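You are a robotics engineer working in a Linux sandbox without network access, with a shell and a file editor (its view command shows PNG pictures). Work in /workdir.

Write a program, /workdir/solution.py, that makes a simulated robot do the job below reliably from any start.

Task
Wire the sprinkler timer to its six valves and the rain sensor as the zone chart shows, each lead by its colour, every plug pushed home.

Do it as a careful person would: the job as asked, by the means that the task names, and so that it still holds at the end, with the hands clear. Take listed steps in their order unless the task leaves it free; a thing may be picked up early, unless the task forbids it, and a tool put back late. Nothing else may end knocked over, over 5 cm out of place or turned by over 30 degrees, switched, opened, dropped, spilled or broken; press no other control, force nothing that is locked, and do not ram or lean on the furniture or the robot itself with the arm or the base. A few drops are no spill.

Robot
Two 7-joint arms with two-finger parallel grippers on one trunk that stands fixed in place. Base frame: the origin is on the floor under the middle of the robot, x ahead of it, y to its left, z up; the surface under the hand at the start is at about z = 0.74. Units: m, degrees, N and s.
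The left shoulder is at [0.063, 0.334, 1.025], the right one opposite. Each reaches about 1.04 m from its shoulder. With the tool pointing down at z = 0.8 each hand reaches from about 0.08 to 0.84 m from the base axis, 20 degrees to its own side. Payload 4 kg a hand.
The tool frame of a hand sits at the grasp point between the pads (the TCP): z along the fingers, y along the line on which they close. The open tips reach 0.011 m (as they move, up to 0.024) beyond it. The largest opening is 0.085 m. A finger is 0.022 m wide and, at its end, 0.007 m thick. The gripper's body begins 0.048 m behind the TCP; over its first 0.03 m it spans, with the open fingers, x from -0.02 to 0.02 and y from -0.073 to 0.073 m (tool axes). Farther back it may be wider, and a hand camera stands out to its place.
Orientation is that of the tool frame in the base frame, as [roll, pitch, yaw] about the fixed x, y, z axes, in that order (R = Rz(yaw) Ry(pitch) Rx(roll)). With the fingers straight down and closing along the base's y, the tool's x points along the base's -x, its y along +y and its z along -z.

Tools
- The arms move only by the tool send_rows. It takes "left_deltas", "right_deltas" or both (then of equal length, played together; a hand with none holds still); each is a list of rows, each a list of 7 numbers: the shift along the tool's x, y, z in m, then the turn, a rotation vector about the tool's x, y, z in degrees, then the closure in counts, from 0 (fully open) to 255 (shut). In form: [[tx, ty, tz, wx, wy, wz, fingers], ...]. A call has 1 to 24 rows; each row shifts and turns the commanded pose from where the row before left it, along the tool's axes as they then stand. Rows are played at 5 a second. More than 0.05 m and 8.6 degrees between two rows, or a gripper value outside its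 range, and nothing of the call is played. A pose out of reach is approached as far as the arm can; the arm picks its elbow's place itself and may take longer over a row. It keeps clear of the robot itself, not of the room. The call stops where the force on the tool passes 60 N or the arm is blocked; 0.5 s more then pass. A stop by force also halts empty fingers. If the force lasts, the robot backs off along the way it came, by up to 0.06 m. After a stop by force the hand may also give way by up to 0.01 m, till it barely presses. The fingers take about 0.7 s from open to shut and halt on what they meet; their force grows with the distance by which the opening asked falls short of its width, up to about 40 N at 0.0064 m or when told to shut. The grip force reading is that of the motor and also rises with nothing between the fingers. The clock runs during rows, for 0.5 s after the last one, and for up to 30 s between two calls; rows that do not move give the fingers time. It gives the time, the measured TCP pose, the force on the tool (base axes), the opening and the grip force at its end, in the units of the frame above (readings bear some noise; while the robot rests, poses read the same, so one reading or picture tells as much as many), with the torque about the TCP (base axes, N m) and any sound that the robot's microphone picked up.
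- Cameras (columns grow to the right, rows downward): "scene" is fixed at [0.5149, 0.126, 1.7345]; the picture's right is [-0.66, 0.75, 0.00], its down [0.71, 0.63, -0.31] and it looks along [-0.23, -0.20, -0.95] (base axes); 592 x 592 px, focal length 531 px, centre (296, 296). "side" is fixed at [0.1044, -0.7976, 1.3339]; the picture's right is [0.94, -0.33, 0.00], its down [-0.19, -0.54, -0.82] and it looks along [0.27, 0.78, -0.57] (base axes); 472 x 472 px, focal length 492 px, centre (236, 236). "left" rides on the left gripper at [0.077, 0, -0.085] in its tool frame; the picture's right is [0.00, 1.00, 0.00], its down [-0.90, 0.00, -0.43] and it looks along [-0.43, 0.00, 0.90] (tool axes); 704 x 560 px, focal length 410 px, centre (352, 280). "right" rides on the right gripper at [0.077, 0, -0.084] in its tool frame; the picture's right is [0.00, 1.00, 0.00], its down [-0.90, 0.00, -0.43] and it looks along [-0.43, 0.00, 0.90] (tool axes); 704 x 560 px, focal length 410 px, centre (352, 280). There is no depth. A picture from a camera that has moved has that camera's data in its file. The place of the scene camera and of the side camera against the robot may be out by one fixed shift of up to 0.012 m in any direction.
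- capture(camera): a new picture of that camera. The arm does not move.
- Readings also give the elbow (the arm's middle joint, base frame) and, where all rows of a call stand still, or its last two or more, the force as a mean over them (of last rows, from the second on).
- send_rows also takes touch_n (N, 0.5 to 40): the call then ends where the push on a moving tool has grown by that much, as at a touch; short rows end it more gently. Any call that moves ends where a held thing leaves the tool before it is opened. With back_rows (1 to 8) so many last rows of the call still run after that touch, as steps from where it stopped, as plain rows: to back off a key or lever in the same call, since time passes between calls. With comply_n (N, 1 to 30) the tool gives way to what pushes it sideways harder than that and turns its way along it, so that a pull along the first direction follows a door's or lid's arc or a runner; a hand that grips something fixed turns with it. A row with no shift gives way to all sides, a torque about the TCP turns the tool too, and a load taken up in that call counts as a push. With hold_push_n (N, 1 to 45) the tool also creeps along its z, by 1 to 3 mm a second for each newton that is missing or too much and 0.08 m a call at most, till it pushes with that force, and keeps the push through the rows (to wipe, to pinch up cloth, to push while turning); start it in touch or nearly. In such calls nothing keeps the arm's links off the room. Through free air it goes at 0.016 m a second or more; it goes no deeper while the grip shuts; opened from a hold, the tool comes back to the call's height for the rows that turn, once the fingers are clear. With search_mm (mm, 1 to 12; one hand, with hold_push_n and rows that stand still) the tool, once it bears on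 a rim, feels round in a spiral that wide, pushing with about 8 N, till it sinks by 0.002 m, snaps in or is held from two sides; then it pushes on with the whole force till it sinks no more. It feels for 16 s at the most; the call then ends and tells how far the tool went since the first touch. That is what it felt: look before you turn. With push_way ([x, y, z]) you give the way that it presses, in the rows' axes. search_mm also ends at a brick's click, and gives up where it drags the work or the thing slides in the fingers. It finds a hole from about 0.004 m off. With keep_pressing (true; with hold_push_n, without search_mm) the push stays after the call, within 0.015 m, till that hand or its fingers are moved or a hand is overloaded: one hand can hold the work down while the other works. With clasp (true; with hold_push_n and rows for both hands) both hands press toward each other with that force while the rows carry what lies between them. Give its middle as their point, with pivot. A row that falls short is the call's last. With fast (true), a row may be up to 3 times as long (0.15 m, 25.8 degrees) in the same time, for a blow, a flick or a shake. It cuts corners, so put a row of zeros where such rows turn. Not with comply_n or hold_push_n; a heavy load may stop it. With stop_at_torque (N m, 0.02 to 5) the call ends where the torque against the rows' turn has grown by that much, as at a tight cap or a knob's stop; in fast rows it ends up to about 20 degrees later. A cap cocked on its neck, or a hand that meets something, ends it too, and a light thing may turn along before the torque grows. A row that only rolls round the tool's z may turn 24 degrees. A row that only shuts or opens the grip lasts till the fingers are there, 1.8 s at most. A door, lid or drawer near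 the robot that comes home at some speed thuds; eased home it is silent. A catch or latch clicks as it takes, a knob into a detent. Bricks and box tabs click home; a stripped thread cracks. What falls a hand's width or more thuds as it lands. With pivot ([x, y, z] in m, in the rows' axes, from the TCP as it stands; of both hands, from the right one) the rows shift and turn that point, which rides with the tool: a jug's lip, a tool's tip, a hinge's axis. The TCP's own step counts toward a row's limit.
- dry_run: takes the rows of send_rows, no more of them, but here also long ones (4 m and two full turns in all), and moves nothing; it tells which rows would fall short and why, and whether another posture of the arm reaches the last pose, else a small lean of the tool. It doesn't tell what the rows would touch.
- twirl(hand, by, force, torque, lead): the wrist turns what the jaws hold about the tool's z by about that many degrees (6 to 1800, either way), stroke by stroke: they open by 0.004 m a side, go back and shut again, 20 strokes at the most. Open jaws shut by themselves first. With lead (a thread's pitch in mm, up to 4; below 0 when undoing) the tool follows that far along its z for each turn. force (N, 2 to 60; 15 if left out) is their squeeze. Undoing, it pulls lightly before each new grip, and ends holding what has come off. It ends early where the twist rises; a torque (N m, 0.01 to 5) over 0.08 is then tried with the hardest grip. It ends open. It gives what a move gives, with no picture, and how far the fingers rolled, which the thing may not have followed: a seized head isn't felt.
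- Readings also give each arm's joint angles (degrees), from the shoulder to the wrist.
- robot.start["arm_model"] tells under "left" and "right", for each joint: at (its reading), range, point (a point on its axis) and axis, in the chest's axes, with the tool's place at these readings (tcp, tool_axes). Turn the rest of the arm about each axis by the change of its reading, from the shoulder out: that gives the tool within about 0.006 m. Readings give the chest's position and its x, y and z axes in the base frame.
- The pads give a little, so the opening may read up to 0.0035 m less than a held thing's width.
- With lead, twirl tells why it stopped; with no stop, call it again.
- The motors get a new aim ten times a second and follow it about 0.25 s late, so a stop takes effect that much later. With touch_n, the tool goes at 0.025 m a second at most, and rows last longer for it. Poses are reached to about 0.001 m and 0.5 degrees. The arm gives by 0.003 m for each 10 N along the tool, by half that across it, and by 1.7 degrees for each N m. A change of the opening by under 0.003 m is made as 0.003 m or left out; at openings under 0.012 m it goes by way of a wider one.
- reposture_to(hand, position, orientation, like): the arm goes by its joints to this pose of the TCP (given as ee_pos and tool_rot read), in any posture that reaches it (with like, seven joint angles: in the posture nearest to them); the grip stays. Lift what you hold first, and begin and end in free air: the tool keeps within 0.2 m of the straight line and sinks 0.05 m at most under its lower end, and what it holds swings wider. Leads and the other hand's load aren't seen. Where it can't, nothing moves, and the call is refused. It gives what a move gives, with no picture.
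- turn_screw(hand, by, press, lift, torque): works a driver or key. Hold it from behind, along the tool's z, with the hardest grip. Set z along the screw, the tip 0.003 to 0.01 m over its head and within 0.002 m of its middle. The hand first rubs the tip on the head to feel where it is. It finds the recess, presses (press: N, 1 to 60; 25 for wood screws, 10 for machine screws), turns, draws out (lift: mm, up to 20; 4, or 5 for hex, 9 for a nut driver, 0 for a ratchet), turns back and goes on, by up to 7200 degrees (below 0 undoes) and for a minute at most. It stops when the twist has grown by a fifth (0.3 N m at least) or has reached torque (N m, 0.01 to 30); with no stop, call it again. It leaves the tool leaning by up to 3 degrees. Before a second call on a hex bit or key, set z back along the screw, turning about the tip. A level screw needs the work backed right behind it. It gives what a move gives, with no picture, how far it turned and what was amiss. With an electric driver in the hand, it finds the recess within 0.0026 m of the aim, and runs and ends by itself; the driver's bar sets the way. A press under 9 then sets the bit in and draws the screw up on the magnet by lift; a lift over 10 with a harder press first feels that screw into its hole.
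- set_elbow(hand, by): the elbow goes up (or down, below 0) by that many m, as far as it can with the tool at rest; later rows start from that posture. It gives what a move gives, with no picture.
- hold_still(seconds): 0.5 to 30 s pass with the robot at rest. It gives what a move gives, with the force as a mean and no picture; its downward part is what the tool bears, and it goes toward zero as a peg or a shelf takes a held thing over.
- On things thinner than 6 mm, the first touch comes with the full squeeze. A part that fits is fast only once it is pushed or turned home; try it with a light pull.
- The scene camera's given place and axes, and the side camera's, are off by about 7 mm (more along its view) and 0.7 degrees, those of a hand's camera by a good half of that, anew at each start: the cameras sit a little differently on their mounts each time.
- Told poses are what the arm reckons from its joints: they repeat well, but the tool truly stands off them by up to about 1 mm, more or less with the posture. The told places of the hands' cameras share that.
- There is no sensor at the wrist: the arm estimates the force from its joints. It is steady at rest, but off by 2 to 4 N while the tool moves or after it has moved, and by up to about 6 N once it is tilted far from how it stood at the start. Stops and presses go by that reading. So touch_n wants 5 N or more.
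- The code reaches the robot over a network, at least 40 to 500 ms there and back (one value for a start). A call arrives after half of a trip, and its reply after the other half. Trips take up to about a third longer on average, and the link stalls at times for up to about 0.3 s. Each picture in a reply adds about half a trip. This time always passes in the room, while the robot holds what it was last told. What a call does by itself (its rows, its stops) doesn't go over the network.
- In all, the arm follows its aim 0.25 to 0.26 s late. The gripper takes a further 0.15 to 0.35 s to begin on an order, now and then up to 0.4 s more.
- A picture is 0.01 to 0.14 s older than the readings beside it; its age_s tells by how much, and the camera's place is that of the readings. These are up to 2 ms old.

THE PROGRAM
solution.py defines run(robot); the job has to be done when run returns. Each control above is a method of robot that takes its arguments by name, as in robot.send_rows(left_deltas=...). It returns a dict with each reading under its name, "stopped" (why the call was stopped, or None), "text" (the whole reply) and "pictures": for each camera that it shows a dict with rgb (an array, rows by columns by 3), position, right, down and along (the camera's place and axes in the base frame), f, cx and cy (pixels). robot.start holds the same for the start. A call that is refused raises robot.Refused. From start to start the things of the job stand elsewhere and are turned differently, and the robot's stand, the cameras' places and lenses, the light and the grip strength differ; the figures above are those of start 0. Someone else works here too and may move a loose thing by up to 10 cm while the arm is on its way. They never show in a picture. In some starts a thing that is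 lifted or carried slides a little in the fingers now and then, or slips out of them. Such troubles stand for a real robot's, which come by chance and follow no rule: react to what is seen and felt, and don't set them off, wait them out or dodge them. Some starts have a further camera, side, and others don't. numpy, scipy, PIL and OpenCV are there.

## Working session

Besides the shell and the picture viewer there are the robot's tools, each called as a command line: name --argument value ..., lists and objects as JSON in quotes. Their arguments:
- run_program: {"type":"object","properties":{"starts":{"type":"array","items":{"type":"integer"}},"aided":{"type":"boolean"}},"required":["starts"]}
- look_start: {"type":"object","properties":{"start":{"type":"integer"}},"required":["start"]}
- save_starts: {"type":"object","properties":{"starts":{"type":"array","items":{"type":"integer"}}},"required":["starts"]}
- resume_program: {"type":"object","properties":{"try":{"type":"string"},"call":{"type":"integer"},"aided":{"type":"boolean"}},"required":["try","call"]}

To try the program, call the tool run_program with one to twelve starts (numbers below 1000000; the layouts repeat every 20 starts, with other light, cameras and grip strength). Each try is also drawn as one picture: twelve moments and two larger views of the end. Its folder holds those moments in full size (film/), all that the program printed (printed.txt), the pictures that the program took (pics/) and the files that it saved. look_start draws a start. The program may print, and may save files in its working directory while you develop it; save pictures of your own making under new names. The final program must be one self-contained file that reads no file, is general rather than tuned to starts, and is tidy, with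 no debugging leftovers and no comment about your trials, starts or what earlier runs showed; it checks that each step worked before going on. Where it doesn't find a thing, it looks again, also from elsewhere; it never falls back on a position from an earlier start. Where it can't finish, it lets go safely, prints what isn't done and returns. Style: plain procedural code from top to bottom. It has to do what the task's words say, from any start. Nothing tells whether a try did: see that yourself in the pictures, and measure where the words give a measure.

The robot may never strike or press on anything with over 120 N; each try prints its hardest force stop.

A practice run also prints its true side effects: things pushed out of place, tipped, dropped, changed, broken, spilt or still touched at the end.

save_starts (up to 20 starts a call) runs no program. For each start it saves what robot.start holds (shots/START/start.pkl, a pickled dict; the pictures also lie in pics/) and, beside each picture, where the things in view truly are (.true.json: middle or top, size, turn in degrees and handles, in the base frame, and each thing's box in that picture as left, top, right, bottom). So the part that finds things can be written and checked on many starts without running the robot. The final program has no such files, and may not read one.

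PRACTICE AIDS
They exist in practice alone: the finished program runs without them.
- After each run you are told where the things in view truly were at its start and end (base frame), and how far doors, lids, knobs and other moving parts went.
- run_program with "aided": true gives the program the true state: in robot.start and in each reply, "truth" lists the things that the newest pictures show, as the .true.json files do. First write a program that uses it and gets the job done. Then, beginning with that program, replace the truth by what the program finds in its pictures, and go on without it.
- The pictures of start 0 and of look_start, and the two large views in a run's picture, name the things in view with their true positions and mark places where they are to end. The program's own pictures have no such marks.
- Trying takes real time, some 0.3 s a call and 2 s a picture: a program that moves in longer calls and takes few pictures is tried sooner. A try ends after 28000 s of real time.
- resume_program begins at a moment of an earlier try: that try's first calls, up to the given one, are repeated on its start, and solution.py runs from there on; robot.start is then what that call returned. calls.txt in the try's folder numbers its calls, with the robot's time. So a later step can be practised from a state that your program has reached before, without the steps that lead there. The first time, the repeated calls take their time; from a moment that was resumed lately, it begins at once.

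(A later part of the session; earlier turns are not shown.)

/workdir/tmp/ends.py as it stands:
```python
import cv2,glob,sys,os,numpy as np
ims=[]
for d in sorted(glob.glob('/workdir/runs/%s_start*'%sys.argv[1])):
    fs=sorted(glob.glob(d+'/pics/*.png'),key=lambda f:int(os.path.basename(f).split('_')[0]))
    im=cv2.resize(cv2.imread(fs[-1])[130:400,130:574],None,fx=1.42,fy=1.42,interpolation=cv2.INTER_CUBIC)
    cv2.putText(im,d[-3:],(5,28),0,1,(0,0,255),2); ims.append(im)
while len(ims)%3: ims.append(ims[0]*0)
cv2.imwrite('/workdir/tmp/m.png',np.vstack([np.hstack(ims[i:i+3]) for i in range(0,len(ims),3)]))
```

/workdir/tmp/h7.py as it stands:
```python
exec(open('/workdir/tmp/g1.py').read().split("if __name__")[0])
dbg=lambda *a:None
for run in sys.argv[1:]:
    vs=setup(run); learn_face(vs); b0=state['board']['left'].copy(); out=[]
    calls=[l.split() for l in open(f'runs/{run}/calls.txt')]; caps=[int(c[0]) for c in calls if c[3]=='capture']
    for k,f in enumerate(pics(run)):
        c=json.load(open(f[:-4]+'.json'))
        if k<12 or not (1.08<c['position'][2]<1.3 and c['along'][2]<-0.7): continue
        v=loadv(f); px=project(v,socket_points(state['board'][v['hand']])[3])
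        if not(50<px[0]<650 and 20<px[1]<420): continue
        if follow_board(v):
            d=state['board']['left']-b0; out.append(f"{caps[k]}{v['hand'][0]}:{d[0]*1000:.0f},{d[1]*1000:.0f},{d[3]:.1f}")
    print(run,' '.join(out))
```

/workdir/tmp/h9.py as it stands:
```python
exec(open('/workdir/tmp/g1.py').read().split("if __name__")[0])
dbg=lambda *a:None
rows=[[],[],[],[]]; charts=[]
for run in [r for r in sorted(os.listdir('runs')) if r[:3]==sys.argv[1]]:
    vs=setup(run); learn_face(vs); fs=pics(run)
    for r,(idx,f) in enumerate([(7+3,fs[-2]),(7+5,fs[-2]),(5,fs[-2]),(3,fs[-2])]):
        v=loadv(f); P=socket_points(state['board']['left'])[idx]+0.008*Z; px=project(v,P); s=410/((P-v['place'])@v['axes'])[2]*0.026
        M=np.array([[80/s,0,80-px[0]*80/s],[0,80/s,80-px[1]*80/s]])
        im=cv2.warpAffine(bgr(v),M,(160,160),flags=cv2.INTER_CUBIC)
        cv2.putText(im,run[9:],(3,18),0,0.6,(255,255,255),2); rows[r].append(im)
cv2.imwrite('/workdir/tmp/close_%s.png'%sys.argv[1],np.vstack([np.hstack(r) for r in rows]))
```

run_program --starts '[500,501,502,505,507,513,518,519,504,516,503,511]' --aided false

```text
start 500: the program ran to its end; ended at 1522 s after 800 calls; force stops 0; side effects: none; picture: runs/040_start500/film.png
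truly, at the start (base frame, m): orange lead middle [0.365, -0.431, 0.752]; orange plug middle [0.342, -0.331, 0.755], turned -159.0 degrees; orange plug middle [0.378, -0.33, 0.755], turned -51.0 degrees; yellow lead middle [0.319, 0.238, 0.752]; yellow plug middle [0.301, 0.138, 0.755], turned -106.0 degrees; yellow plug middle [0.337, 0.138, 0.755], turned -66.0 degrees; red lead middle [0.387, 0.239, 0.752]; red plug middle [0.369, 0.138, 0.755], turned -49.0 degrees; red plug middle [0.405, 0.138, 0.755], turned -82.0 degrees; white lead middle [0.454, 0.239, 0.752]; white plug middle [0.437, 0.138, 0.755], turned -72.0 degrees; white plug middle [0.473, 0.138, 0.755], turned -30.0 degrees; green lead middle [0.433, -0.427, 0.752]; green plug middle [0.41, -0.328, 0.755], turned -74.0 degrees; green plug middle [0.446, -0.326, 0.755], turned 5.0 degrees; blue lead middle [0.523, 0.239, 0.752]
truly, at the end (base frame, m): orange lead middle [0.411, -0.054, 0.834]; orange plug middle [0.498, -0.023, 0.802], turned 100.0 degrees; orange plug middle [0.381, -0.131, 0.831], turned 89.0 degrees; yellow lead middle [0.418, -0.112, 0.877]; yellow plug middle [0.49, -0.131, 0.802], turned 70.0 degrees; yellow plug middle [0.388, -0.041, 0.831], turned 65.0 degrees; red lead middle [0.418, -0.02, 0.865]; red plug middle [0.495, -0.059, 0.802], turned 75.0 degrees; red plug middle [0.396, 0.048, 0.83], turned 85.0 degrees; white lead middle [0.44, -0.257, 0.89]; white plug middle [0.484, -0.203, 0.802], turned 74.0 degrees; white plug middle [0.373, -0.22, 0.83], turned 85.0 degrees; green lead middle [0.437, 0.049, 0.824]; green plug middle [0.502, 0.013, 0.802], turned 96.0 degrees; green plug middle [0.392, 0.004, 0.83], turned 89.0 degrees; blue lead middle [0.415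, -0.166, 0.891]

start 501: the program ran to its end; ended at 1768 s after 801 calls; force stops 0; side effects: none; picture: runs/040_start501/film.png
truly, at the start (base frame, m): orange lead middle [0.292, -0.44, 0.752]; orange plug middle [0.271, -0.339, 0.755], turned -160.0 degrees; orange plug middle [0.307, -0.338, 0.755], turned -53.0 degrees; yellow lead middle [0.285, 0.253, 0.752]; yellow plug middle [0.259, 0.154, 0.755], turned -111.0 degrees; yellow plug middle [0.295, 0.151, 0.755], turned -71.0 degrees; red lead middle [0.353, 0.247, 0.752]; red plug middle [0.327, 0.149, 0.755], turned -54.0 degrees; red plug middle [0.363, 0.146, 0.755], turned -87.0 degrees; white lead middle [0.421, 0.242, 0.752]; white plug middle [0.395, 0.143, 0.755], turned -77.0 degrees; white plug middle [0.43, 0.14, 0.755], turned -35.0 degrees; green lead middle [0.36, -0.437, 0.752]; green plug middle [0.339, -0.338, 0.755], turned -75.0 degrees; green plug middle [0.375, -0.337, 0.755], turned 4.0 degrees; blue lead middle [0.489, 0.236, 0.752]
truly, at the end (base frame, m): orange lead middle [0.353, -0.095, 0.834]; orange plug middle [0.324, -0.153, 0.83], turned 87.0 degrees; orange plug middle [0.427, -0.032, 0.802], turned 110.0 degrees; yellow lead middle [0.364, -0.132, 0.9]; yellow plug middle [0.432, -0.14, 0.802], turned 75.0 degrees; yellow plug middle [0.32, -0.063, 0.83], turned 91.0 degrees; red lead middle [0.359, -0.051, 0.897]; red plug middle [0.429, -0.068, 0.802], turned 75.0 degrees; red plug middle [0.317, 0.028, 0.83], turned 92.0 degrees; white lead middle [0.397, -0.27, 0.891]; white plug middle [0.434, -0.212, 0.802], turned 79.0 degrees; white plug middle [0.327, -0.243, 0.83], turned 91.0 degrees; green lead middle [0.362, 0.048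, 0.866]; green plug middle [0.426, 0.004, 0.802], turned 99.0 degrees; green plug middle [0.319, -0.018, 0.83], turned 95.0 degrees; blue lead middle [0.367, -0.177, 0.897]

start 502: the program ran to its end; ended at 1884 s after 810 calls; force stops 0; side effects: none; picture: runs/040_start502/film.png
truly, at the start (base frame, m): orange lead middle [0.304, -0.488, 0.752]; orange plug middle [0.282, -0.389, 0.755], turned -159.0 degrees; orange plug middle [0.318, -0.387, 0.755], turned -52.0 degrees; yellow lead middle [0.263, 0.189, 0.752]; yellow plug middle [0.252, 0.088, 0.755], turned -102.0 degrees; yellow plug middle [0.288, 0.09, 0.755], turned -62.0 degrees; red lead middle [0.331, 0.194, 0.752]; red plug middle [0.32, 0.092, 0.755], turned -46.0 degrees; red plug middle [0.356, 0.095, 0.755], turned -79.0 degrees; white lead middle [0.399, 0.199, 0.752]; white plug middle [0.388, 0.097, 0.755], turned -68.0 degrees; white plug middle [0.423, 0.099, 0.755], turned -26.0 degrees; green lead middle [0.372, -0.485, 0.752]; green plug middle [0.35, -0.386, 0.755], turned -74.0 degrees; green plug middle [0.386, -0.384, 0.755], turned 4.0 degrees; blue lead middle [0.467, 0.203, 0.752]
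truly, at the end (base frame, m): orange lead middle [0.378, -0.13, 0.836]; orange plug middle [0.33, -0.181, 0.83], turned 80.0 degrees; orange plug middle [0.446, -0.071, 0.802], turned 109.0 degrees; yellow lead middle [0.37, -0.166, 0.898]; yellow plug middle [0.438, -0.179, 0.802], turned 75.0 degrees; yellow plug middle [0.336, -0.091, 0.83], turned 85.0 degrees; red lead middle [0.374, -0.085, 0.896]; red plug middle [0.443, -0.107, 0.802], turned 75.0 degrees; red plug middle [0.342, -0.001, 0.83], turned 86.0 degrees; white lead middle [0.39, -0.307, 0.889]; white plug middle [0.433, -0.251, 0.802], turned 79.0 degrees; white plug middle [0.323, -0.27, 0.83], turned 85.0 degrees; green lead middle [0.391, 0.013, 0.872]; green plug middle [0.448, -0.035, 0.802], turned 99.0 degrees; green plug middle [0.339, -0.046, 0.83], turned 89.0 degrees; blue lead middle [0.368, -0.213, 0.894]

start 505: the program ran to its end; ended at 1758 s after 792 calls; force stops 0; side effects: none; picture: runs/040_start505/film.png
truly, at the start (base frame, m): orange lead middle [0.347, -0.476, 0.752]; orange plug middle [0.329, -0.375, 0.755], turned -161.0 degrees; orange plug middle [0.365, -0.375, 0.755], turned -54.0 degrees; yellow lead middle [0.302, 0.187, 0.752]; yellow plug middle [0.282, 0.088, 0.755], turned -107.0 degrees; yellow plug middle [0.318, 0.087, 0.755], turned -67.0 degrees; red lead middle [0.37, 0.187, 0.752]; red plug middle [0.35, 0.086, 0.755], turned -50.0 degrees; red plug middle [0.386, 0.086, 0.755], turned -83.0 degrees; white lead middle [0.438, 0.185, 0.752]; white plug middle [0.418, 0.085, 0.755], turned -73.0 degrees; white plug middle [0.454, 0.084, 0.755], turned -31.0 degrees; green lead middle [0.416, -0.475, 0.752]; green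 plug middle [0.397, -0.375, 0.755], turned -77.0 degrees; green plug middle [0.433, -0.375, 0.755], turned 2.0 degrees; blue lead middle [0.506, 0.184, 0.752]
truly, at the end (base frame, m): orange lead middle [0.415, -0.106, 0.853]; orange plug middle [0.505, -0.07, 0.803], turned 106.0 degrees; orange plug middle [0.409, -0.196, 0.831], turned 100.0 degrees; yellow lead middle [0.45, -0.174, 0.894]; yellow plug middle [0.516, -0.177, 0.803], turned 75.0 degrees; yellow plug middle [0.4, -0.107, 0.831], turned 95.0 degrees; red lead middle [0.438, -0.093, 0.896]; red plug middle [0.509, -0.106, 0.802], turned 75.0 degrees; red plug middle [0.392, -0.017, 0.83], turned 95.0 degrees; white lead middle [0.473, -0.316, 0.842]; white plug middle [0.522, -0.249, 0.802], turned 79.0 degrees; white plug middle [0.417, -0.286, 0.83], turned 94.0 degrees; green lead middle [0.441, 0.001, 0.883]; green plug middle [0.502, -0.034, 0.802], turned 100.0 degrees; green plug middle [0.396, -0.063, 0.831], turned 99.0 degrees; blue lead middle [0.453, -0.22, 0.896]

start 507: the program ran to its end; ended at 1502 s after 782 calls; force stops 0; side effects: none; picture: runs/040_start507/film.png
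truly, at the start (base frame, m): orange lead middle [0.352, -0.378, 0.752]; orange plug middle [0.334, -0.277, 0.755], turned -162.0 degrees; orange plug middle [0.37, -0.277, 0.755], turned -54.0 degrees; yellow lead middle [0.318, 0.297, 0.752]; yellow plug middle [0.3, 0.197, 0.755], turned -106.0 degrees; yellow plug middle [0.336, 0.197, 0.755], turned -66.0 degrees; red lead middle [0.386, 0.298, 0.752]; red plug middle [0.368, 0.197, 0.755], turned -49.0 degrees; red plug middle [0.404, 0.197, 0.755], turned -82.0 degrees; white lead middle [0.454, 0.298, 0.752]; white plug middle [0.436, 0.197, 0.755], turned -72.0 degrees; white plug middle [0.472, 0.197, 0.755], turned -30.0 degrees; green lead middle [0.42, -0.377, 0.752]; green plug middle [0.402, -0.277, 0.755], turned -77.0 degrees; green plug middle [0.438, -0.277, 0.755], turned 2.0 degrees; blue lead middle [0.522, 0.298, 0.752]
truly, at the end (base frame, m): orange lead middle [0.399, -0.001, 0.833]; orange plug middle [0.477, 0.044, 0.802], turned 106.0 degrees; orange plug middle [0.383, -0.085, 0.83], turned 100.0 degrees; yellow lead middle [0.422, -0.059, 0.901]; yellow plug middle [0.49, -0.064, 0.803], turned 75.0 degrees; yellow plug middle [0.373, 0.005, 0.831], turned 95.0 degrees; red lead middle [0.407, 0.014, 0.89]; red plug middle [0.482, 0.008, 0.802], turned 75.0 degrees; red plug middle [0.363, 0.095, 0.83], turned 96.0 degrees; white lead middle [0.464, -0.189, 0.898]; white plug middle [0.498, -0.135, 0.802], turned 78.0 degrees; white plug middle [0.393, -0.174, 0.83], turned 96.0 degrees; green lead middle [0.411, 0.116, 0.877]; green plug middle [0.474, 0.08, 0.802], turned 101.0 degrees; green plug middle [0.368, 0.049, 0.83], turned 99.0 degrees; blue lead middle [0.428,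 -0.106, 0.897]

start 513: the program ran to its end; ended at 1573 s after 777 calls; force stops 0; side effects: none; picture: runs/040_start513/film.png
truly, at the start (base frame, m): orange lead middle [0.292, -0.469, 0.752]; orange plug middle [0.28, -0.367, 0.755], turned -165.0 degrees; orange plug middle [0.316, -0.369, 0.755], turned -57.0 degrees; yellow lead middle [0.256, 0.193, 0.752]; yellow plug middle [0.24, 0.092, 0.755], turned -105.0 degrees; yellow plug middle [0.276, 0.093, 0.755], turned -65.0 degrees; red lead middle [0.324, 0.194, 0.752]; red plug middle [0.308, 0.093, 0.755], turned -48.0 degrees; red plug middle [0.344, 0.094, 0.755], turned -81.0 degrees; white lead middle [0.392, 0.195, 0.752]; white plug middle [0.376, 0.094, 0.755], turned -71.0 degrees; white plug middle [0.412, 0.095, 0.755], turned -29.0 degrees; green lead middle [0.361, -0.472, 0.752]; green plug middle [0.348, -0.371, 0.755], turned -80.0 degrees; green plug middle [0.384, -0.373, 0.755], turned -1.0 degrees; blue lead middle [0.46, 0.196, 0.752]
truly, at the end (base frame, m): orange lead middle [0.361, -0.131, 0.834]; orange plug middle [0.33, -0.189, 0.83], turned 87.0 degrees; orange plug middle [0.435, -0.069, 0.802], turned 109.0 degrees; yellow lead middle [0.367, -0.173, 0.881]; yellow plug middle [0.438, -0.177, 0.802], turned 75.0 degrees; yellow plug middle [0.328, -0.099, 0.831], turned 92.0 degrees; red lead middle [0.362, -0.093, 0.89]; red plug middle [0.436, -0.105, 0.802], turned 75.0 degrees; red plug middle [0.326, -0.009, 0.83], turned 92.0 degrees; white lead middle [0.402, -0.306, 0.891]; white plug middle [0.44, -0.249, 0.802], turned 79.0 degrees; white plug middle [0.332, -0.279, 0.83], turned 91.0 degrees; green lead middle [0.373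, 0.01, 0.868]; green plug middle [0.435, -0.033, 0.802], turned 101.0 degrees; green plug middle [0.327, -0.054, 0.83], turned 94.0 degrees; blue lead middle [0.372, -0.216, 0.894]

start 518: the program ran to its end; ended at 1754 s after 763 calls; force stops 0; side effects: none; picture: runs/040_start518/film.png
truly, at the start (base frame, m): orange lead middle [0.292, -0.325, 0.752]; orange plug middle [0.275, -0.224, 0.755], turned -162.0 degrees; orange plug middle [0.311, -0.224, 0.755], turned -55.0 degrees; yellow lead middle [0.257, 0.342, 0.752]; yellow plug middle [0.238, 0.242, 0.755], turned -107.0 degrees; yellow plug middle [0.274, 0.242, 0.755], turned -67.0 degrees; red lead middle [0.326, 0.342, 0.752]; red plug middle [0.306, 0.241, 0.755], turned -50.0 degrees; red plug middle [0.342, 0.241, 0.755], turned -83.0 degrees; white lead middle [0.393, 0.341, 0.752]; white plug middle [0.374, 0.241, 0.755], turned -73.0 degrees; white plug middle [0.41, 0.24, 0.755], turned -31.0 degrees; green lead middle [0.36, -0.325, 0.752]; green plug middle [0.343, -0.224, 0.755], turned -77.0 degrees; green plug middle [0.379, -0.225, 0.755], turned 2.0 degrees; blue lead middle [0.462, 0.34, 0.752]
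truly, at the end (base frame, m): orange lead middle [0.331, 0.037, 0.835]; orange plug middle [0.412, 0.081, 0.802], turned 106.0 degrees; orange plug middle [0.313, -0.044, 0.831], turned 99.0 degrees; yellow lead middle [0.341, 0.012, 0.844]; yellow plug middle [0.306, 0.046, 0.83], turned 94.0 degrees; yellow plug middle [0.42, -0.027, 0.802], turned 74.0 degrees; red lead middle [0.346, 0.061, 0.899]; red plug middle [0.415, 0.045, 0.802], turned 74.0 degrees; red plug middle [0.3, 0.136, 0.83], turned 94.0 degrees; white lead middle [0.39, -0.158, 0.891]; white plug middle [0.425, -0.099, 0.802], turned 79.0 degrees; white plug middle [0.319, -0.133, 0.83], turned 93.0 degrees; green lead middle [0.346, 0.157, 0.87]; green plug middle [0.41, 0.117, 0.802], turned 100.0 degrees; green plug middle [0.303, 0.091, 0.83], turned 97.0 degrees; blue lead middle [0.343, -0.055, 0.867]

start 519: the program ran to its end; ended at 1475 s after 777 calls; force stops 0; side effects: none; picture: runs/040_start519/film.png
truly, at the start (base frame, m): orange lead middle [0.272, -0.476, 0.752]; orange plug middle [0.261, -0.375, 0.755], turned -165.0 degrees; orange plug middle [0.297, -0.377, 0.755], turned -58.0 degrees; yellow lead middle [0.253, 0.196, 0.752]; yellow plug middle [0.237, 0.096, 0.755], turned -105.0 degrees; yellow plug middle [0.273, 0.096, 0.755], turned -65.0 degrees; red lead middle [0.321, 0.198, 0.752]; red plug middle [0.305, 0.097, 0.755], turned -48.0 degrees; red plug middle [0.341, 0.098, 0.755], turned -81.0 degrees; white lead middle [0.388, 0.2, 0.752]; white plug middle [0.373, 0.099, 0.755], turned -71.0 degrees; white plug middle [0.409, 0.1, 0.755], turned -29.0 degrees; green lead middle [0.34, -0.48, 0.752]; green plug middle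 [0.329, -0.379, 0.755], turned -81.0 degrees; green plug middle [0.365, -0.382, 0.755], turned -2.0 degrees; blue lead middle [0.457, 0.201, 0.752]
truly, at the end (base frame, m): orange lead middle [0.377, -0.137, 0.834]; orange plug middle [0.345, -0.194, 0.83], turned 86.0 degrees; orange plug middle [0.453, -0.078, 0.803], turned 109.0 degrees; yellow lead middle [0.385, -0.178, 0.897]; yellow plug middle [0.453, -0.186, 0.802], turned 75.0 degrees; yellow plug middle [0.346, -0.103, 0.83], turned 88.0 degrees; red lead middle [0.384, -0.094, 0.896]; red plug middle [0.454, -0.114, 0.802], turned 75.0 degrees; red plug middle [0.347, -0.013, 0.83], turned 89.0 degrees; white lead middle [0.412, -0.312, 0.894]; white plug middle [0.452, -0.258, 0.802], turned 78.0 degrees; white plug middle [0.343, -0.283, 0.83], turned 89.0 degrees; green lead middle [0.394, 0.004, 0.87]; green plug middle [0.455, -0.042, 0.803], turned 100.0 degrees; green plug middle [0.346, -0.059, 0.83], turned 92.0 degrees; blue lead middle [0.385, -0.222, 0.895]

start 504: the program ran to its end; ended at 1531 s after 804 calls; force stops 0; side effects: none; picture: runs/040_start504/film.png
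truly, at the start (base frame, m): orange lead middle [0.309, -0.339, 0.752]; orange plug middle [0.279, -0.241, 0.755], turned -155.0 degrees; orange plug middle [0.315, -0.237, 0.755], turned -48.0 degrees; yellow lead middle [0.28, 0.35, 0.752]; yellow plug middle [0.257, 0.251, 0.755], turned -109.0 degrees; yellow plug middle [0.292, 0.249, 0.755], turned -69.0 degrees; red lead middle [0.348, 0.346, 0.752]; red plug middle [0.324, 0.247, 0.755], turned -53.0 degrees; red plug middle [0.36, 0.245, 0.755], turned -86.0 degrees; white lead middle [0.416, 0.343, 0.752]; white plug middle [0.392, 0.243, 0.755], turned -75.0 degrees; white plug middle [0.428, 0.241, 0.755], turned -34.0 degrees; green lead middle [0.376, -0.331, 0.752]; green plug middle [0.347, -0.233, 0.755], turned -70.0 degrees; green plug middle [0.383, -0.229, 0.755], turned 9.0 degrees; blue lead middle [0.484, 0.338, 0.752]
truly, at the end (base frame, m): orange lead middle [0.362, 0.018, 0.834]; orange plug middle [0.329, -0.038, 0.83], turned 86.0 degrees; orange plug middle [0.438, 0.077, 0.802], turned 108.0 degrees; yellow lead middle [0.351, 0.01, 0.847]; yellow plug middle [0.33, 0.052, 0.831], turned 89.0 degrees; yellow plug middle [0.437, -0.031, 0.802], turned 73.0 degrees; red lead middle [0.37, 0.062, 0.897]; red plug middle [0.439, 0.041, 0.802], turned 75.0 degrees; red plug middle [0.332, 0.142, 0.83], turned 90.0 degrees; white lead middle [0.394, -0.153, 0.897]; white plug middle [0.436, -0.103, 0.802], turned 78.0 degrees; white plug middle [0.327, -0.128, 0.83], turned 88.0 degrees; green lead middle [0.382, 0.158, 0.877]; green plug middle [0.44, 0.113, 0.802], turned 100.0 degrees; green plug middle [0.331, 0.097, 0.83], turned 91.0 degrees; blue lead middle [0.37, -0.066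, 0.896]

start 516: the program ran to its end; ended at 1644 s after 787 calls; force stops 0; side effects: none; picture: runs/040_start516/film.png
truly, at the start (base frame, m): orange lead middle [0.363, -0.272, 0.752]; orange plug middle [0.334, -0.174, 0.755], turned -155.0 degrees; orange plug middle [0.369, -0.17, 0.755], turned -48.0 degrees; yellow lead middle [0.318, 0.397, 0.752]; yellow plug middle [0.3, 0.297, 0.755], turned -106.0 degrees; yellow plug middle [0.336, 0.297, 0.755], turned -66.0 degrees; red lead middle [0.386, 0.398, 0.752]; red plug middle [0.368, 0.297, 0.755], turned -49.0 degrees; red plug middle [0.404, 0.297, 0.755], turned -82.0 degrees; white lead middle [0.454, 0.398, 0.752]; white plug middle [0.436, 0.297, 0.755], turned -72.0 degrees; white plug middle [0.472, 0.297, 0.755], turned -30.0 degrees; green lead middle [0.43, -0.264, 0.752]; green plug middle [0.401, -0.166, 0.755], turned -70.0 degrees; green plug middle [0.437, -0.162, 0.755], turned 8.0 degrees; blue lead middle [0.522, 0.398, 0.752]
truly, at the end (base frame, m): orange lead middle [0.435, 0.111, 0.845]; orange plug middle [0.522, 0.142, 0.802], turned 105.0 degrees; orange plug middle [0.407, 0.031, 0.83], turned 91.0 degrees; yellow lead middle [0.44, 0.077, 0.864]; yellow plug middle [0.413, 0.121, 0.83], turned 87.0 degrees; yellow plug middle [0.516, 0.034, 0.803], turned 74.0 degrees; red lead middle [0.452, 0.128, 0.896]; red plug middle [0.52, 0.106, 0.802], turned 75.0 degrees; red plug middle [0.418, 0.211, 0.83], turned 87.0 degrees; white lead middle [0.455, -0.097, 0.842]; white plug middle [0.511, -0.038, 0.802], turned 79.0 degrees; white plug middle [0.402, -0.058, 0.83], turned 86.0 degrees; green lead middle [0.459, 0.212, 0.824]; green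 plug middle [0.525, 0.178, 0.802], turned 100.0 degrees; green plug middle [0.416, 0.166, 0.83], turned 90.0 degrees; blue lead middle [0.433, 0.009, 0.858]

start 503: the program ran to its end; ended at 1500 s after 784 calls; force stops 0; side effects: none; picture: runs/040_start503/film.png
truly, at the start (base frame, m): orange lead middle [0.324, -0.483, 0.752]; orange plug middle [0.294, -0.385, 0.755], turned -155.0 degrees; orange plug middle [0.33, -0.381, 0.755], turned -48.0 degrees; yellow lead middle [0.251, 0.197, 0.752]; yellow plug middle [0.234, 0.097, 0.755], turned -105.0 degrees; yellow plug middle [0.27, 0.097, 0.755], turned -65.0 degrees; red lead middle [0.319, 0.198, 0.752]; red plug middle [0.302, 0.098, 0.755], turned -49.0 degrees; red plug middle [0.338, 0.098, 0.755], turned -82.0 degrees; white lead middle [0.387, 0.199, 0.752]; white plug middle [0.37, 0.099, 0.755], turned -71.0 degrees; white plug middle [0.406, 0.099, 0.755], turned -30.0 degrees; green lead middle [0.391, -0.475, 0.752]; green plug middle [0.362, -0.377, 0.755], turned -70.0 degrees; green plug middle [0.398, -0.373, 0.755], turned 9.0 degrees; blue lead middle [0.455, 0.2, 0.752]
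truly, at the end (base frame, m): orange lead middle [0.366, -0.129, 0.826]; orange plug middle [0.317, -0.18, 0.831], turned 82.0 degrees; orange plug middle [0.432, -0.07, 0.802], turned 108.0 degrees; yellow lead middle [0.357, -0.166, 0.898]; yellow plug middle [0.425, -0.178, 0.802], turned 75.0 degrees; yellow plug middle [0.322, -0.09, 0.83], turned 85.0 degrees; red lead middle [0.36, -0.084, 0.895]; red plug middle [0.43, -0.106, 0.803], turned 75.0 degrees; red plug middle [0.328, 0.0, 0.83], turned 86.0 degrees; white lead middle [0.378, -0.303, 0.892]; white plug middle [0.421, -0.25, 0.802], turned 78.0 degrees; white plug middle [0.311, -0.27, 0.83], turned 86.0 degrees; green lead middle [0.382, 0.009, 0.884]; green plug middle [0.434, -0.034, 0.802], turned 101.0 degrees; green plug middle [0.325, -0.046, 0.83], turned 88.0 degrees; blue lead middle [0.358, -0.211, 0.892]

start 511: the program ran to its end; ended at 1600 s after 823 calls; force stops 0; side effects: none; picture: runs/040_start511/film.png
truly, at the start (base frame, m): orange lead middle [0.406, -0.365, 0.752]; orange plug middle [0.391, -0.264, 0.755], turned -163.0 degrees; orange plug middle [0.427, -0.265, 0.755], turned -56.0 degrees; yellow lead middle [0.361, 0.3, 0.752]; yellow plug middle [0.342, 0.2, 0.755], turned -107.0 degrees; yellow plug middle [0.378, 0.2, 0.755], turned -67.0 degrees; red lead middle [0.43, 0.3, 0.752]; red plug middle [0.41, 0.199, 0.755], turned -50.0 degrees; red plug middle [0.446, 0.199, 0.755], turned -83.0 degrees; white lead middle [0.497, 0.299, 0.752]; white plug middle [0.478, 0.198, 0.755], turned -73.0 degrees; white plug middle [0.514, 0.198, 0.755], turned -31.0 degrees; green lead middle [0.474, -0.367, 0.752]; green plug middle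 [0.459, -0.266, 0.755], turned -79.0 degrees; green plug middle [0.495, -0.267, 0.755], turned 0.0 degrees; blue lead middle [0.566, 0.297, 0.752]
truly, at the end (base frame, m): orange lead middle [0.451, 0.002, 0.834]; orange plug middle [0.537, 0.034, 0.802], turned 105.0 degrees; orange plug middle [0.422, -0.076, 0.831], turned 91.0 degrees; yellow lead middle [0.464, -0.063, 0.897]; yellow plug middle [0.531, -0.074, 0.802], turned 75.0 degrees; yellow plug middle [0.427, 0.014, 0.83], turned 86.0 degrees; red lead middle [0.466, 0.02, 0.896]; red plug middle [0.535, -0.002, 0.802], turned 75.0 degrees; red plug middle [0.433, 0.104, 0.83], turned 86.0 degrees; white lead middle [0.484, -0.196, 0.895]; white plug middle [0.526, -0.146, 0.802], turned 79.0 degrees; white plug middle [0.416, -0.166, 0.83], turned 86.0 degrees; green lead middle [0.482, 0.118, 0.871]; green plug middle [0.54, 0.07, 0.802], turned 100.0 degrees; green plug middle [0.43, 0.058, 0.83], turned 89.0 degrees; blue lead middle [0.461, -0.107, 0.895]
```

```bash
cd /workdir; wc -c runs/040*/printed.txt | tail -1; cmp solution.py keep/final_040.py && cmp solution.py runs/040_start500/solution.py && echo same; python tmp/ends.py 040; cp tmp/m.png tmp/ends_040.png; python tmp/h9.py 040
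(OMP_NUM_THREADS=1 python tmp/h7.py $(ls runs | grep ^040 | head -6) > tmp/o1.txt 2>&1 & OMP_NUM_THREADS=1 python tmp/h7.py $(ls runs | grep ^040 | tail -6) > tmp/o2.txt 2>&1; wait); cat tmp/o1.txt tmp/o2.txt
python - <<'E'
import cv2,glob,numpy as np,os
ims=[]
for d in sorted(glob.glob('runs/040_start*')):
    fs=sorted([f for f in glob.glob(d+'/pics/*_right.png')],key=lambda f:int(os.path.basename(f).split('_')[0]))
    im=cv2.resize(cv2.imread(fs[5])[60:440,130:574],None,fx=0.7,fy=0.7,interpolation=cv2.INTER_AREA)
    cv2.putText(im,d[-3:],(5,24),0,0.8,(0,0,255),2); ims.append(im)
    c=[l.split() for l in open(d+'/calls.txt')]; caps=[int(x[0]) for x in c if x[3]=='capture']
    print(d[-3:],len(caps),np.diff(caps)[11:].tolist())
cv2.imwrite('tmp/charts_040.png',np.vstack([np.hstack(ims[i:i+4]) for i in range(0,12,4)]))
E
```

```text
0 total
same
040_start500 76l:0,0,0.0 114l:0,0,0.0 178l:0,0,0.0 219l:0,0,0.0 286l:0,0,0.0 335l:0,0,0.0 398r:0,0,0.0 438r:0,0,0.0 501r:0,0,0.0 539r:0,0,0.0 603r:0,0,0.0 642r:0,0,0.0 721r:22,2,-4.9 762r:22,2,-4.9 796l:22,2,-4.9 799l:22,2,-4.9
040_start501 77l:0,0,0.0 116l:0,0,0.0 185l:0,0,0.0 228l:0,0,0.0 294l:0,0,0.0 336l:0,0,0.0 402r:0,0,0.0 440r:0,0,0.0 504r:0,0,0.0 542r:0,0,0.0 605r:0,0,0.0 643r:0,0,0.0 709r:0,0,0.0 755r:0,0,0.0 797l:0,0,0.0 800l:0,0,0.0
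040_start502 77l:0,0,0.0 118l:0,0,0.0 185l:0,0,0.0 223l:0,0,0.0 289l:0,0,0.0 330l:0,0,0.0 394r:0,0,0.0 433r:0,0,0.0 495r:0,0,0.0 562r:0,0,0.0 628r:0,0,0.0 666r:0,0,0.0 736r:0,0,0.0 774r:0,0,0.0 806l:0,0,0.0 809l:0,0,0.0
040_start503 77l:0,0,0.0 116l:0,0,0.0 181l:0,0,0.0 220l:0,0,0.0 284l:0,0,0.0 323l:0,0,0.0 388r:0,0,0.0 428r:0,0,0.0 492r:0,0,0.0 531r:0,0,0.0 602r:0,0,0.0 642r:0,0,0.0 704r:0,0,0.0 745r:0,0,0.0 780l:0,0,0.0 783l:0,0,0.0
040_start504 77l:0,0,0.0 117l:0,0,0.0 181l:0,0,0.0 219l:0,0,0.0 285l:0,0,0.0 326l:0,0,0.0 392r:0,0,0.0 431r:0,0,0.0 493r:0,0,0.0 532r:0,0,0.0 597r:0,0,0.0 637r:0,0,0.0 723r:0,0,0.0 763r:0,0,0.0 800l:0,0,0.0 803l:0,0,0.0
040_start505 76l:0,0,0.0 115l:0,0,0.0 179l:0,0,0.0 221l:0,0,0.0 291l:0,0,0.0 336l:0,0,0.0 403r:0,0,0.0 440r:0,0,0.0 503r:0,0,0.0 543r:0,0,0.0 606r:0,0,0.0 647r:0,0,0.0 718r:0,0,0.0 756r:0,0,0.0 788l:0,0,0.0 791l:0,0,0.0
040_start507 76l:0,0,0.0 115l:0,0,0.0 177l:0,0,0.0 216l:0,0,0.0 281l:0,0,0.0 321l:0,0,0.0 388r:0,0,0.0 429r:0,0,0.0 493r:0,0,0.0 532r:0,0,0.0 596r:0,0,0.0 636r:0,0,0.0 706r:0,0,0.0 744r:0,0,0.0 778l:0,0,0.0 781l:0,0,0.0
040_start511 76l:0,0,0.0 118l:0,0,0.0 182l:0,0,0.0 221l:0,0,0.0 286l:0,0,0.0 327l:0,0,0.0 390r:0,0,0.0 435r:0,0,0.0 498r:0,0,0.0 544r:0,0,0.0 607r:0,0,0.0 648r:0,0,0.0 739r:0,0,0.0 782r:0,0,0.0 819l:0,0,0.0 822l:0,0,0.0
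040_start513 76l:0,0,0.0 115l:0,0,0.0 178l:0,0,0.0 220l:0,0,0.0 284l:0,0,0.0 325l:0,0,0.0 390r:0,0,0.0 430r:0,0,0.0 493r:0,0,0.0 530r:0,0,0.0 592r:0,0,0.0 630r:0,0,0.0 697r:0,0,0.0 738r:0,0,0.0 772l:0,0,0.0 775l:0,0,0.0
040_start516 76l:0,0,0.0 115l:0,0,0.0 179l:0,0,0.0 219l:0,0,0.0 284l:0,0,0.0 321l:0,0,0.0 385r:0,0,0.0 424r:0,0,0.0 488r:0,0,0.0 529r:0,0,0.0 597r:0,0,0.0 639r:0,0,0.0 706r:0,0,0.0 748r:0,0,0.0 783l:0,0,0.0 786l:0,0,0.0
040_start518 76l:0,0,0.0 113l:0,0,0.0 176l:0,0,0.0 215l:0,0,0.0 277l:0,0,0.0 317l:0,0,0.0 381r:0,0,0.0 421r:0,0,0.0 485r:0,0,0.0 522r:0,0,0.0 585r:0,0,0.0 623r:0,0,0.0 686r:0,0,0.0 726r:0,0,0.0 759l:0,0,0.0 762l:0,0,0.0
040_start519 76l:0,0,0.0 116l:0,0,0.0 179l:0,0,0.0 221l:0,0,0.0 287l:0,0,0.0 329l:0,0,0.0 392r:0,0,0.0 430r:0,0,0.0 493r:0,0,0.0 533r:0,0,0.0 596r:0,0,0.0 633r:0,0,0.0 695r:0,0,0.0 735r:0,0,0.0 767l:0,0,0.0 770l:0,0,0.0
500 63 [3, 3, 3, 14, 5, 6, 38, 33, 3, 3, 14, 5, 6, 41, 36, 3, 3, 14, 5, 6, 49, 32, 3, 3, 14, 5, 6, 40, 32, 3, 3, 14, 5, 6, 38, 33, 3, 3, 14, 5, 6, 39, 48, 3, 3, 14, 5, 6, 41, 34, 3]
501 63 [3, 3, 3, 14, 5, 6, 39, 38, 3, 3, 14, 5, 6, 43, 35, 3, 3, 14, 5, 6, 42, 35, 3, 3, 14, 5, 6, 38, 33, 3, 3, 14, 5, 6, 38, 32, 3, 3, 14, 5, 6, 38, 35, 3, 3, 14, 5, 6, 46, 42, 3]
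502 63 [3, 3, 3, 15, 5, 6, 41, 35, 3, 3, 15, 5, 6, 38, 35, 3, 3, 14, 5, 6, 41, 32, 3, 3, 14, 5, 7, 39, 31, 3, 3, 14, 5, 6, 67, 35, 3, 3, 14, 5, 6, 38, 39, 3, 3, 14, 5, 6, 38, 32, 3]
503 63 [3, 3, 3, 15, 5, 6, 39, 33, 3, 3, 15, 5, 6, 39, 33, 3, 3, 14, 5, 6, 39, 33, 3, 3, 14, 5, 7, 40, 33, 3, 3, 14, 5, 6, 39, 40, 3, 3, 14, 5, 6, 40, 31, 3, 3, 14, 5, 6, 41, 35, 3]
504 63 [3, 3, 3, 14, 5, 6, 40, 33, 3, 3, 14, 5, 6, 38, 35, 3, 3, 14, 5, 6, 41, 34, 3, 3, 14, 5, 7, 39, 31, 3, 3, 14, 5, 6, 39, 34, 3, 3, 14, 5, 6, 40, 55, 3, 3, 14, 5, 6, 40, 37, 3]
505 63 [3, 3, 3, 14, 5, 6, 39, 32, 3, 3, 15, 5, 6, 42, 38, 3, 3, 15, 5, 6, 45, 36, 3, 3, 14, 5, 6, 37, 32, 3, 3, 14, 5, 6, 40, 32, 3, 3, 14, 5, 6, 41, 40, 3, 3, 14, 5, 6, 38, 32, 3]
507 63 [3, 3, 3, 14, 5, 6, 39, 31, 3, 3, 14, 5, 6, 39, 34, 3, 3, 14, 5, 6, 40, 36, 3, 3, 14, 5, 6, 41, 33, 3, 3, 14, 5, 6, 39, 33, 3, 3, 14, 5, 6, 40, 39, 3, 3, 14, 5, 6, 38, 34, 3]
511 63 [3, 3, 3, 14, 5, 6, 42, 33, 3, 3, 14, 5, 6, 39, 34, 3, 3, 14, 5, 6, 41, 31, 3, 3, 14, 5, 7, 45, 32, 3, 3, 14, 5, 6, 46, 32, 3, 3, 14, 5, 6, 41, 60, 3, 3, 14, 5, 6, 43, 37, 3]
513 63 [3, 3, 3, 14, 5, 6, 39, 32, 3, 3, 14, 5, 6, 42, 33, 3, 3, 14, 5, 6, 41, 33, 3, 3, 14, 5, 7, 40, 32, 3, 3, 14, 5, 6, 37, 31, 3, 3, 14, 5, 6, 38, 36, 3, 3, 14, 5, 6, 41, 34, 3]
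516 63 [3, 3, 3, 14, 5, 6, 39, 33, 3, 3, 14, 5, 6, 40, 34, 3, 3, 14, 5, 6, 37, 32, 3, 3, 14, 5, 7, 39, 32, 3, 3, 15, 5, 6, 41, 36, 3, 3, 15, 5, 6, 42, 35, 3, 3, 15, 5, 6, 42, 35, 3]
518 63 [3, 3, 3, 14, 5, 6, 37, 32, 3, 3, 14, 5, 6, 39, 31, 3, 3, 14, 5, 6, 40, 32, 3, 3, 14, 5, 7, 40, 33, 3, 3, 14, 5, 6, 37, 32, 3, 3, 14, 5, 6, 38, 32, 3, 3, 14, 5, 6, 40, 33, 3]
519 63 [3, 3, 3, 14, 5, 6, 40, 32, 3, 3, 14, 5, 6, 42, 35, 3, 3, 14, 5, 6, 42, 32, 3, 3, 14, 5, 6, 38, 32, 3, 3, 14, 5, 6, 40, 32, 3, 3, 14, 5, 6, 37, 31, 3, 3, 14, 5, 6, 40, 32, 3]
```

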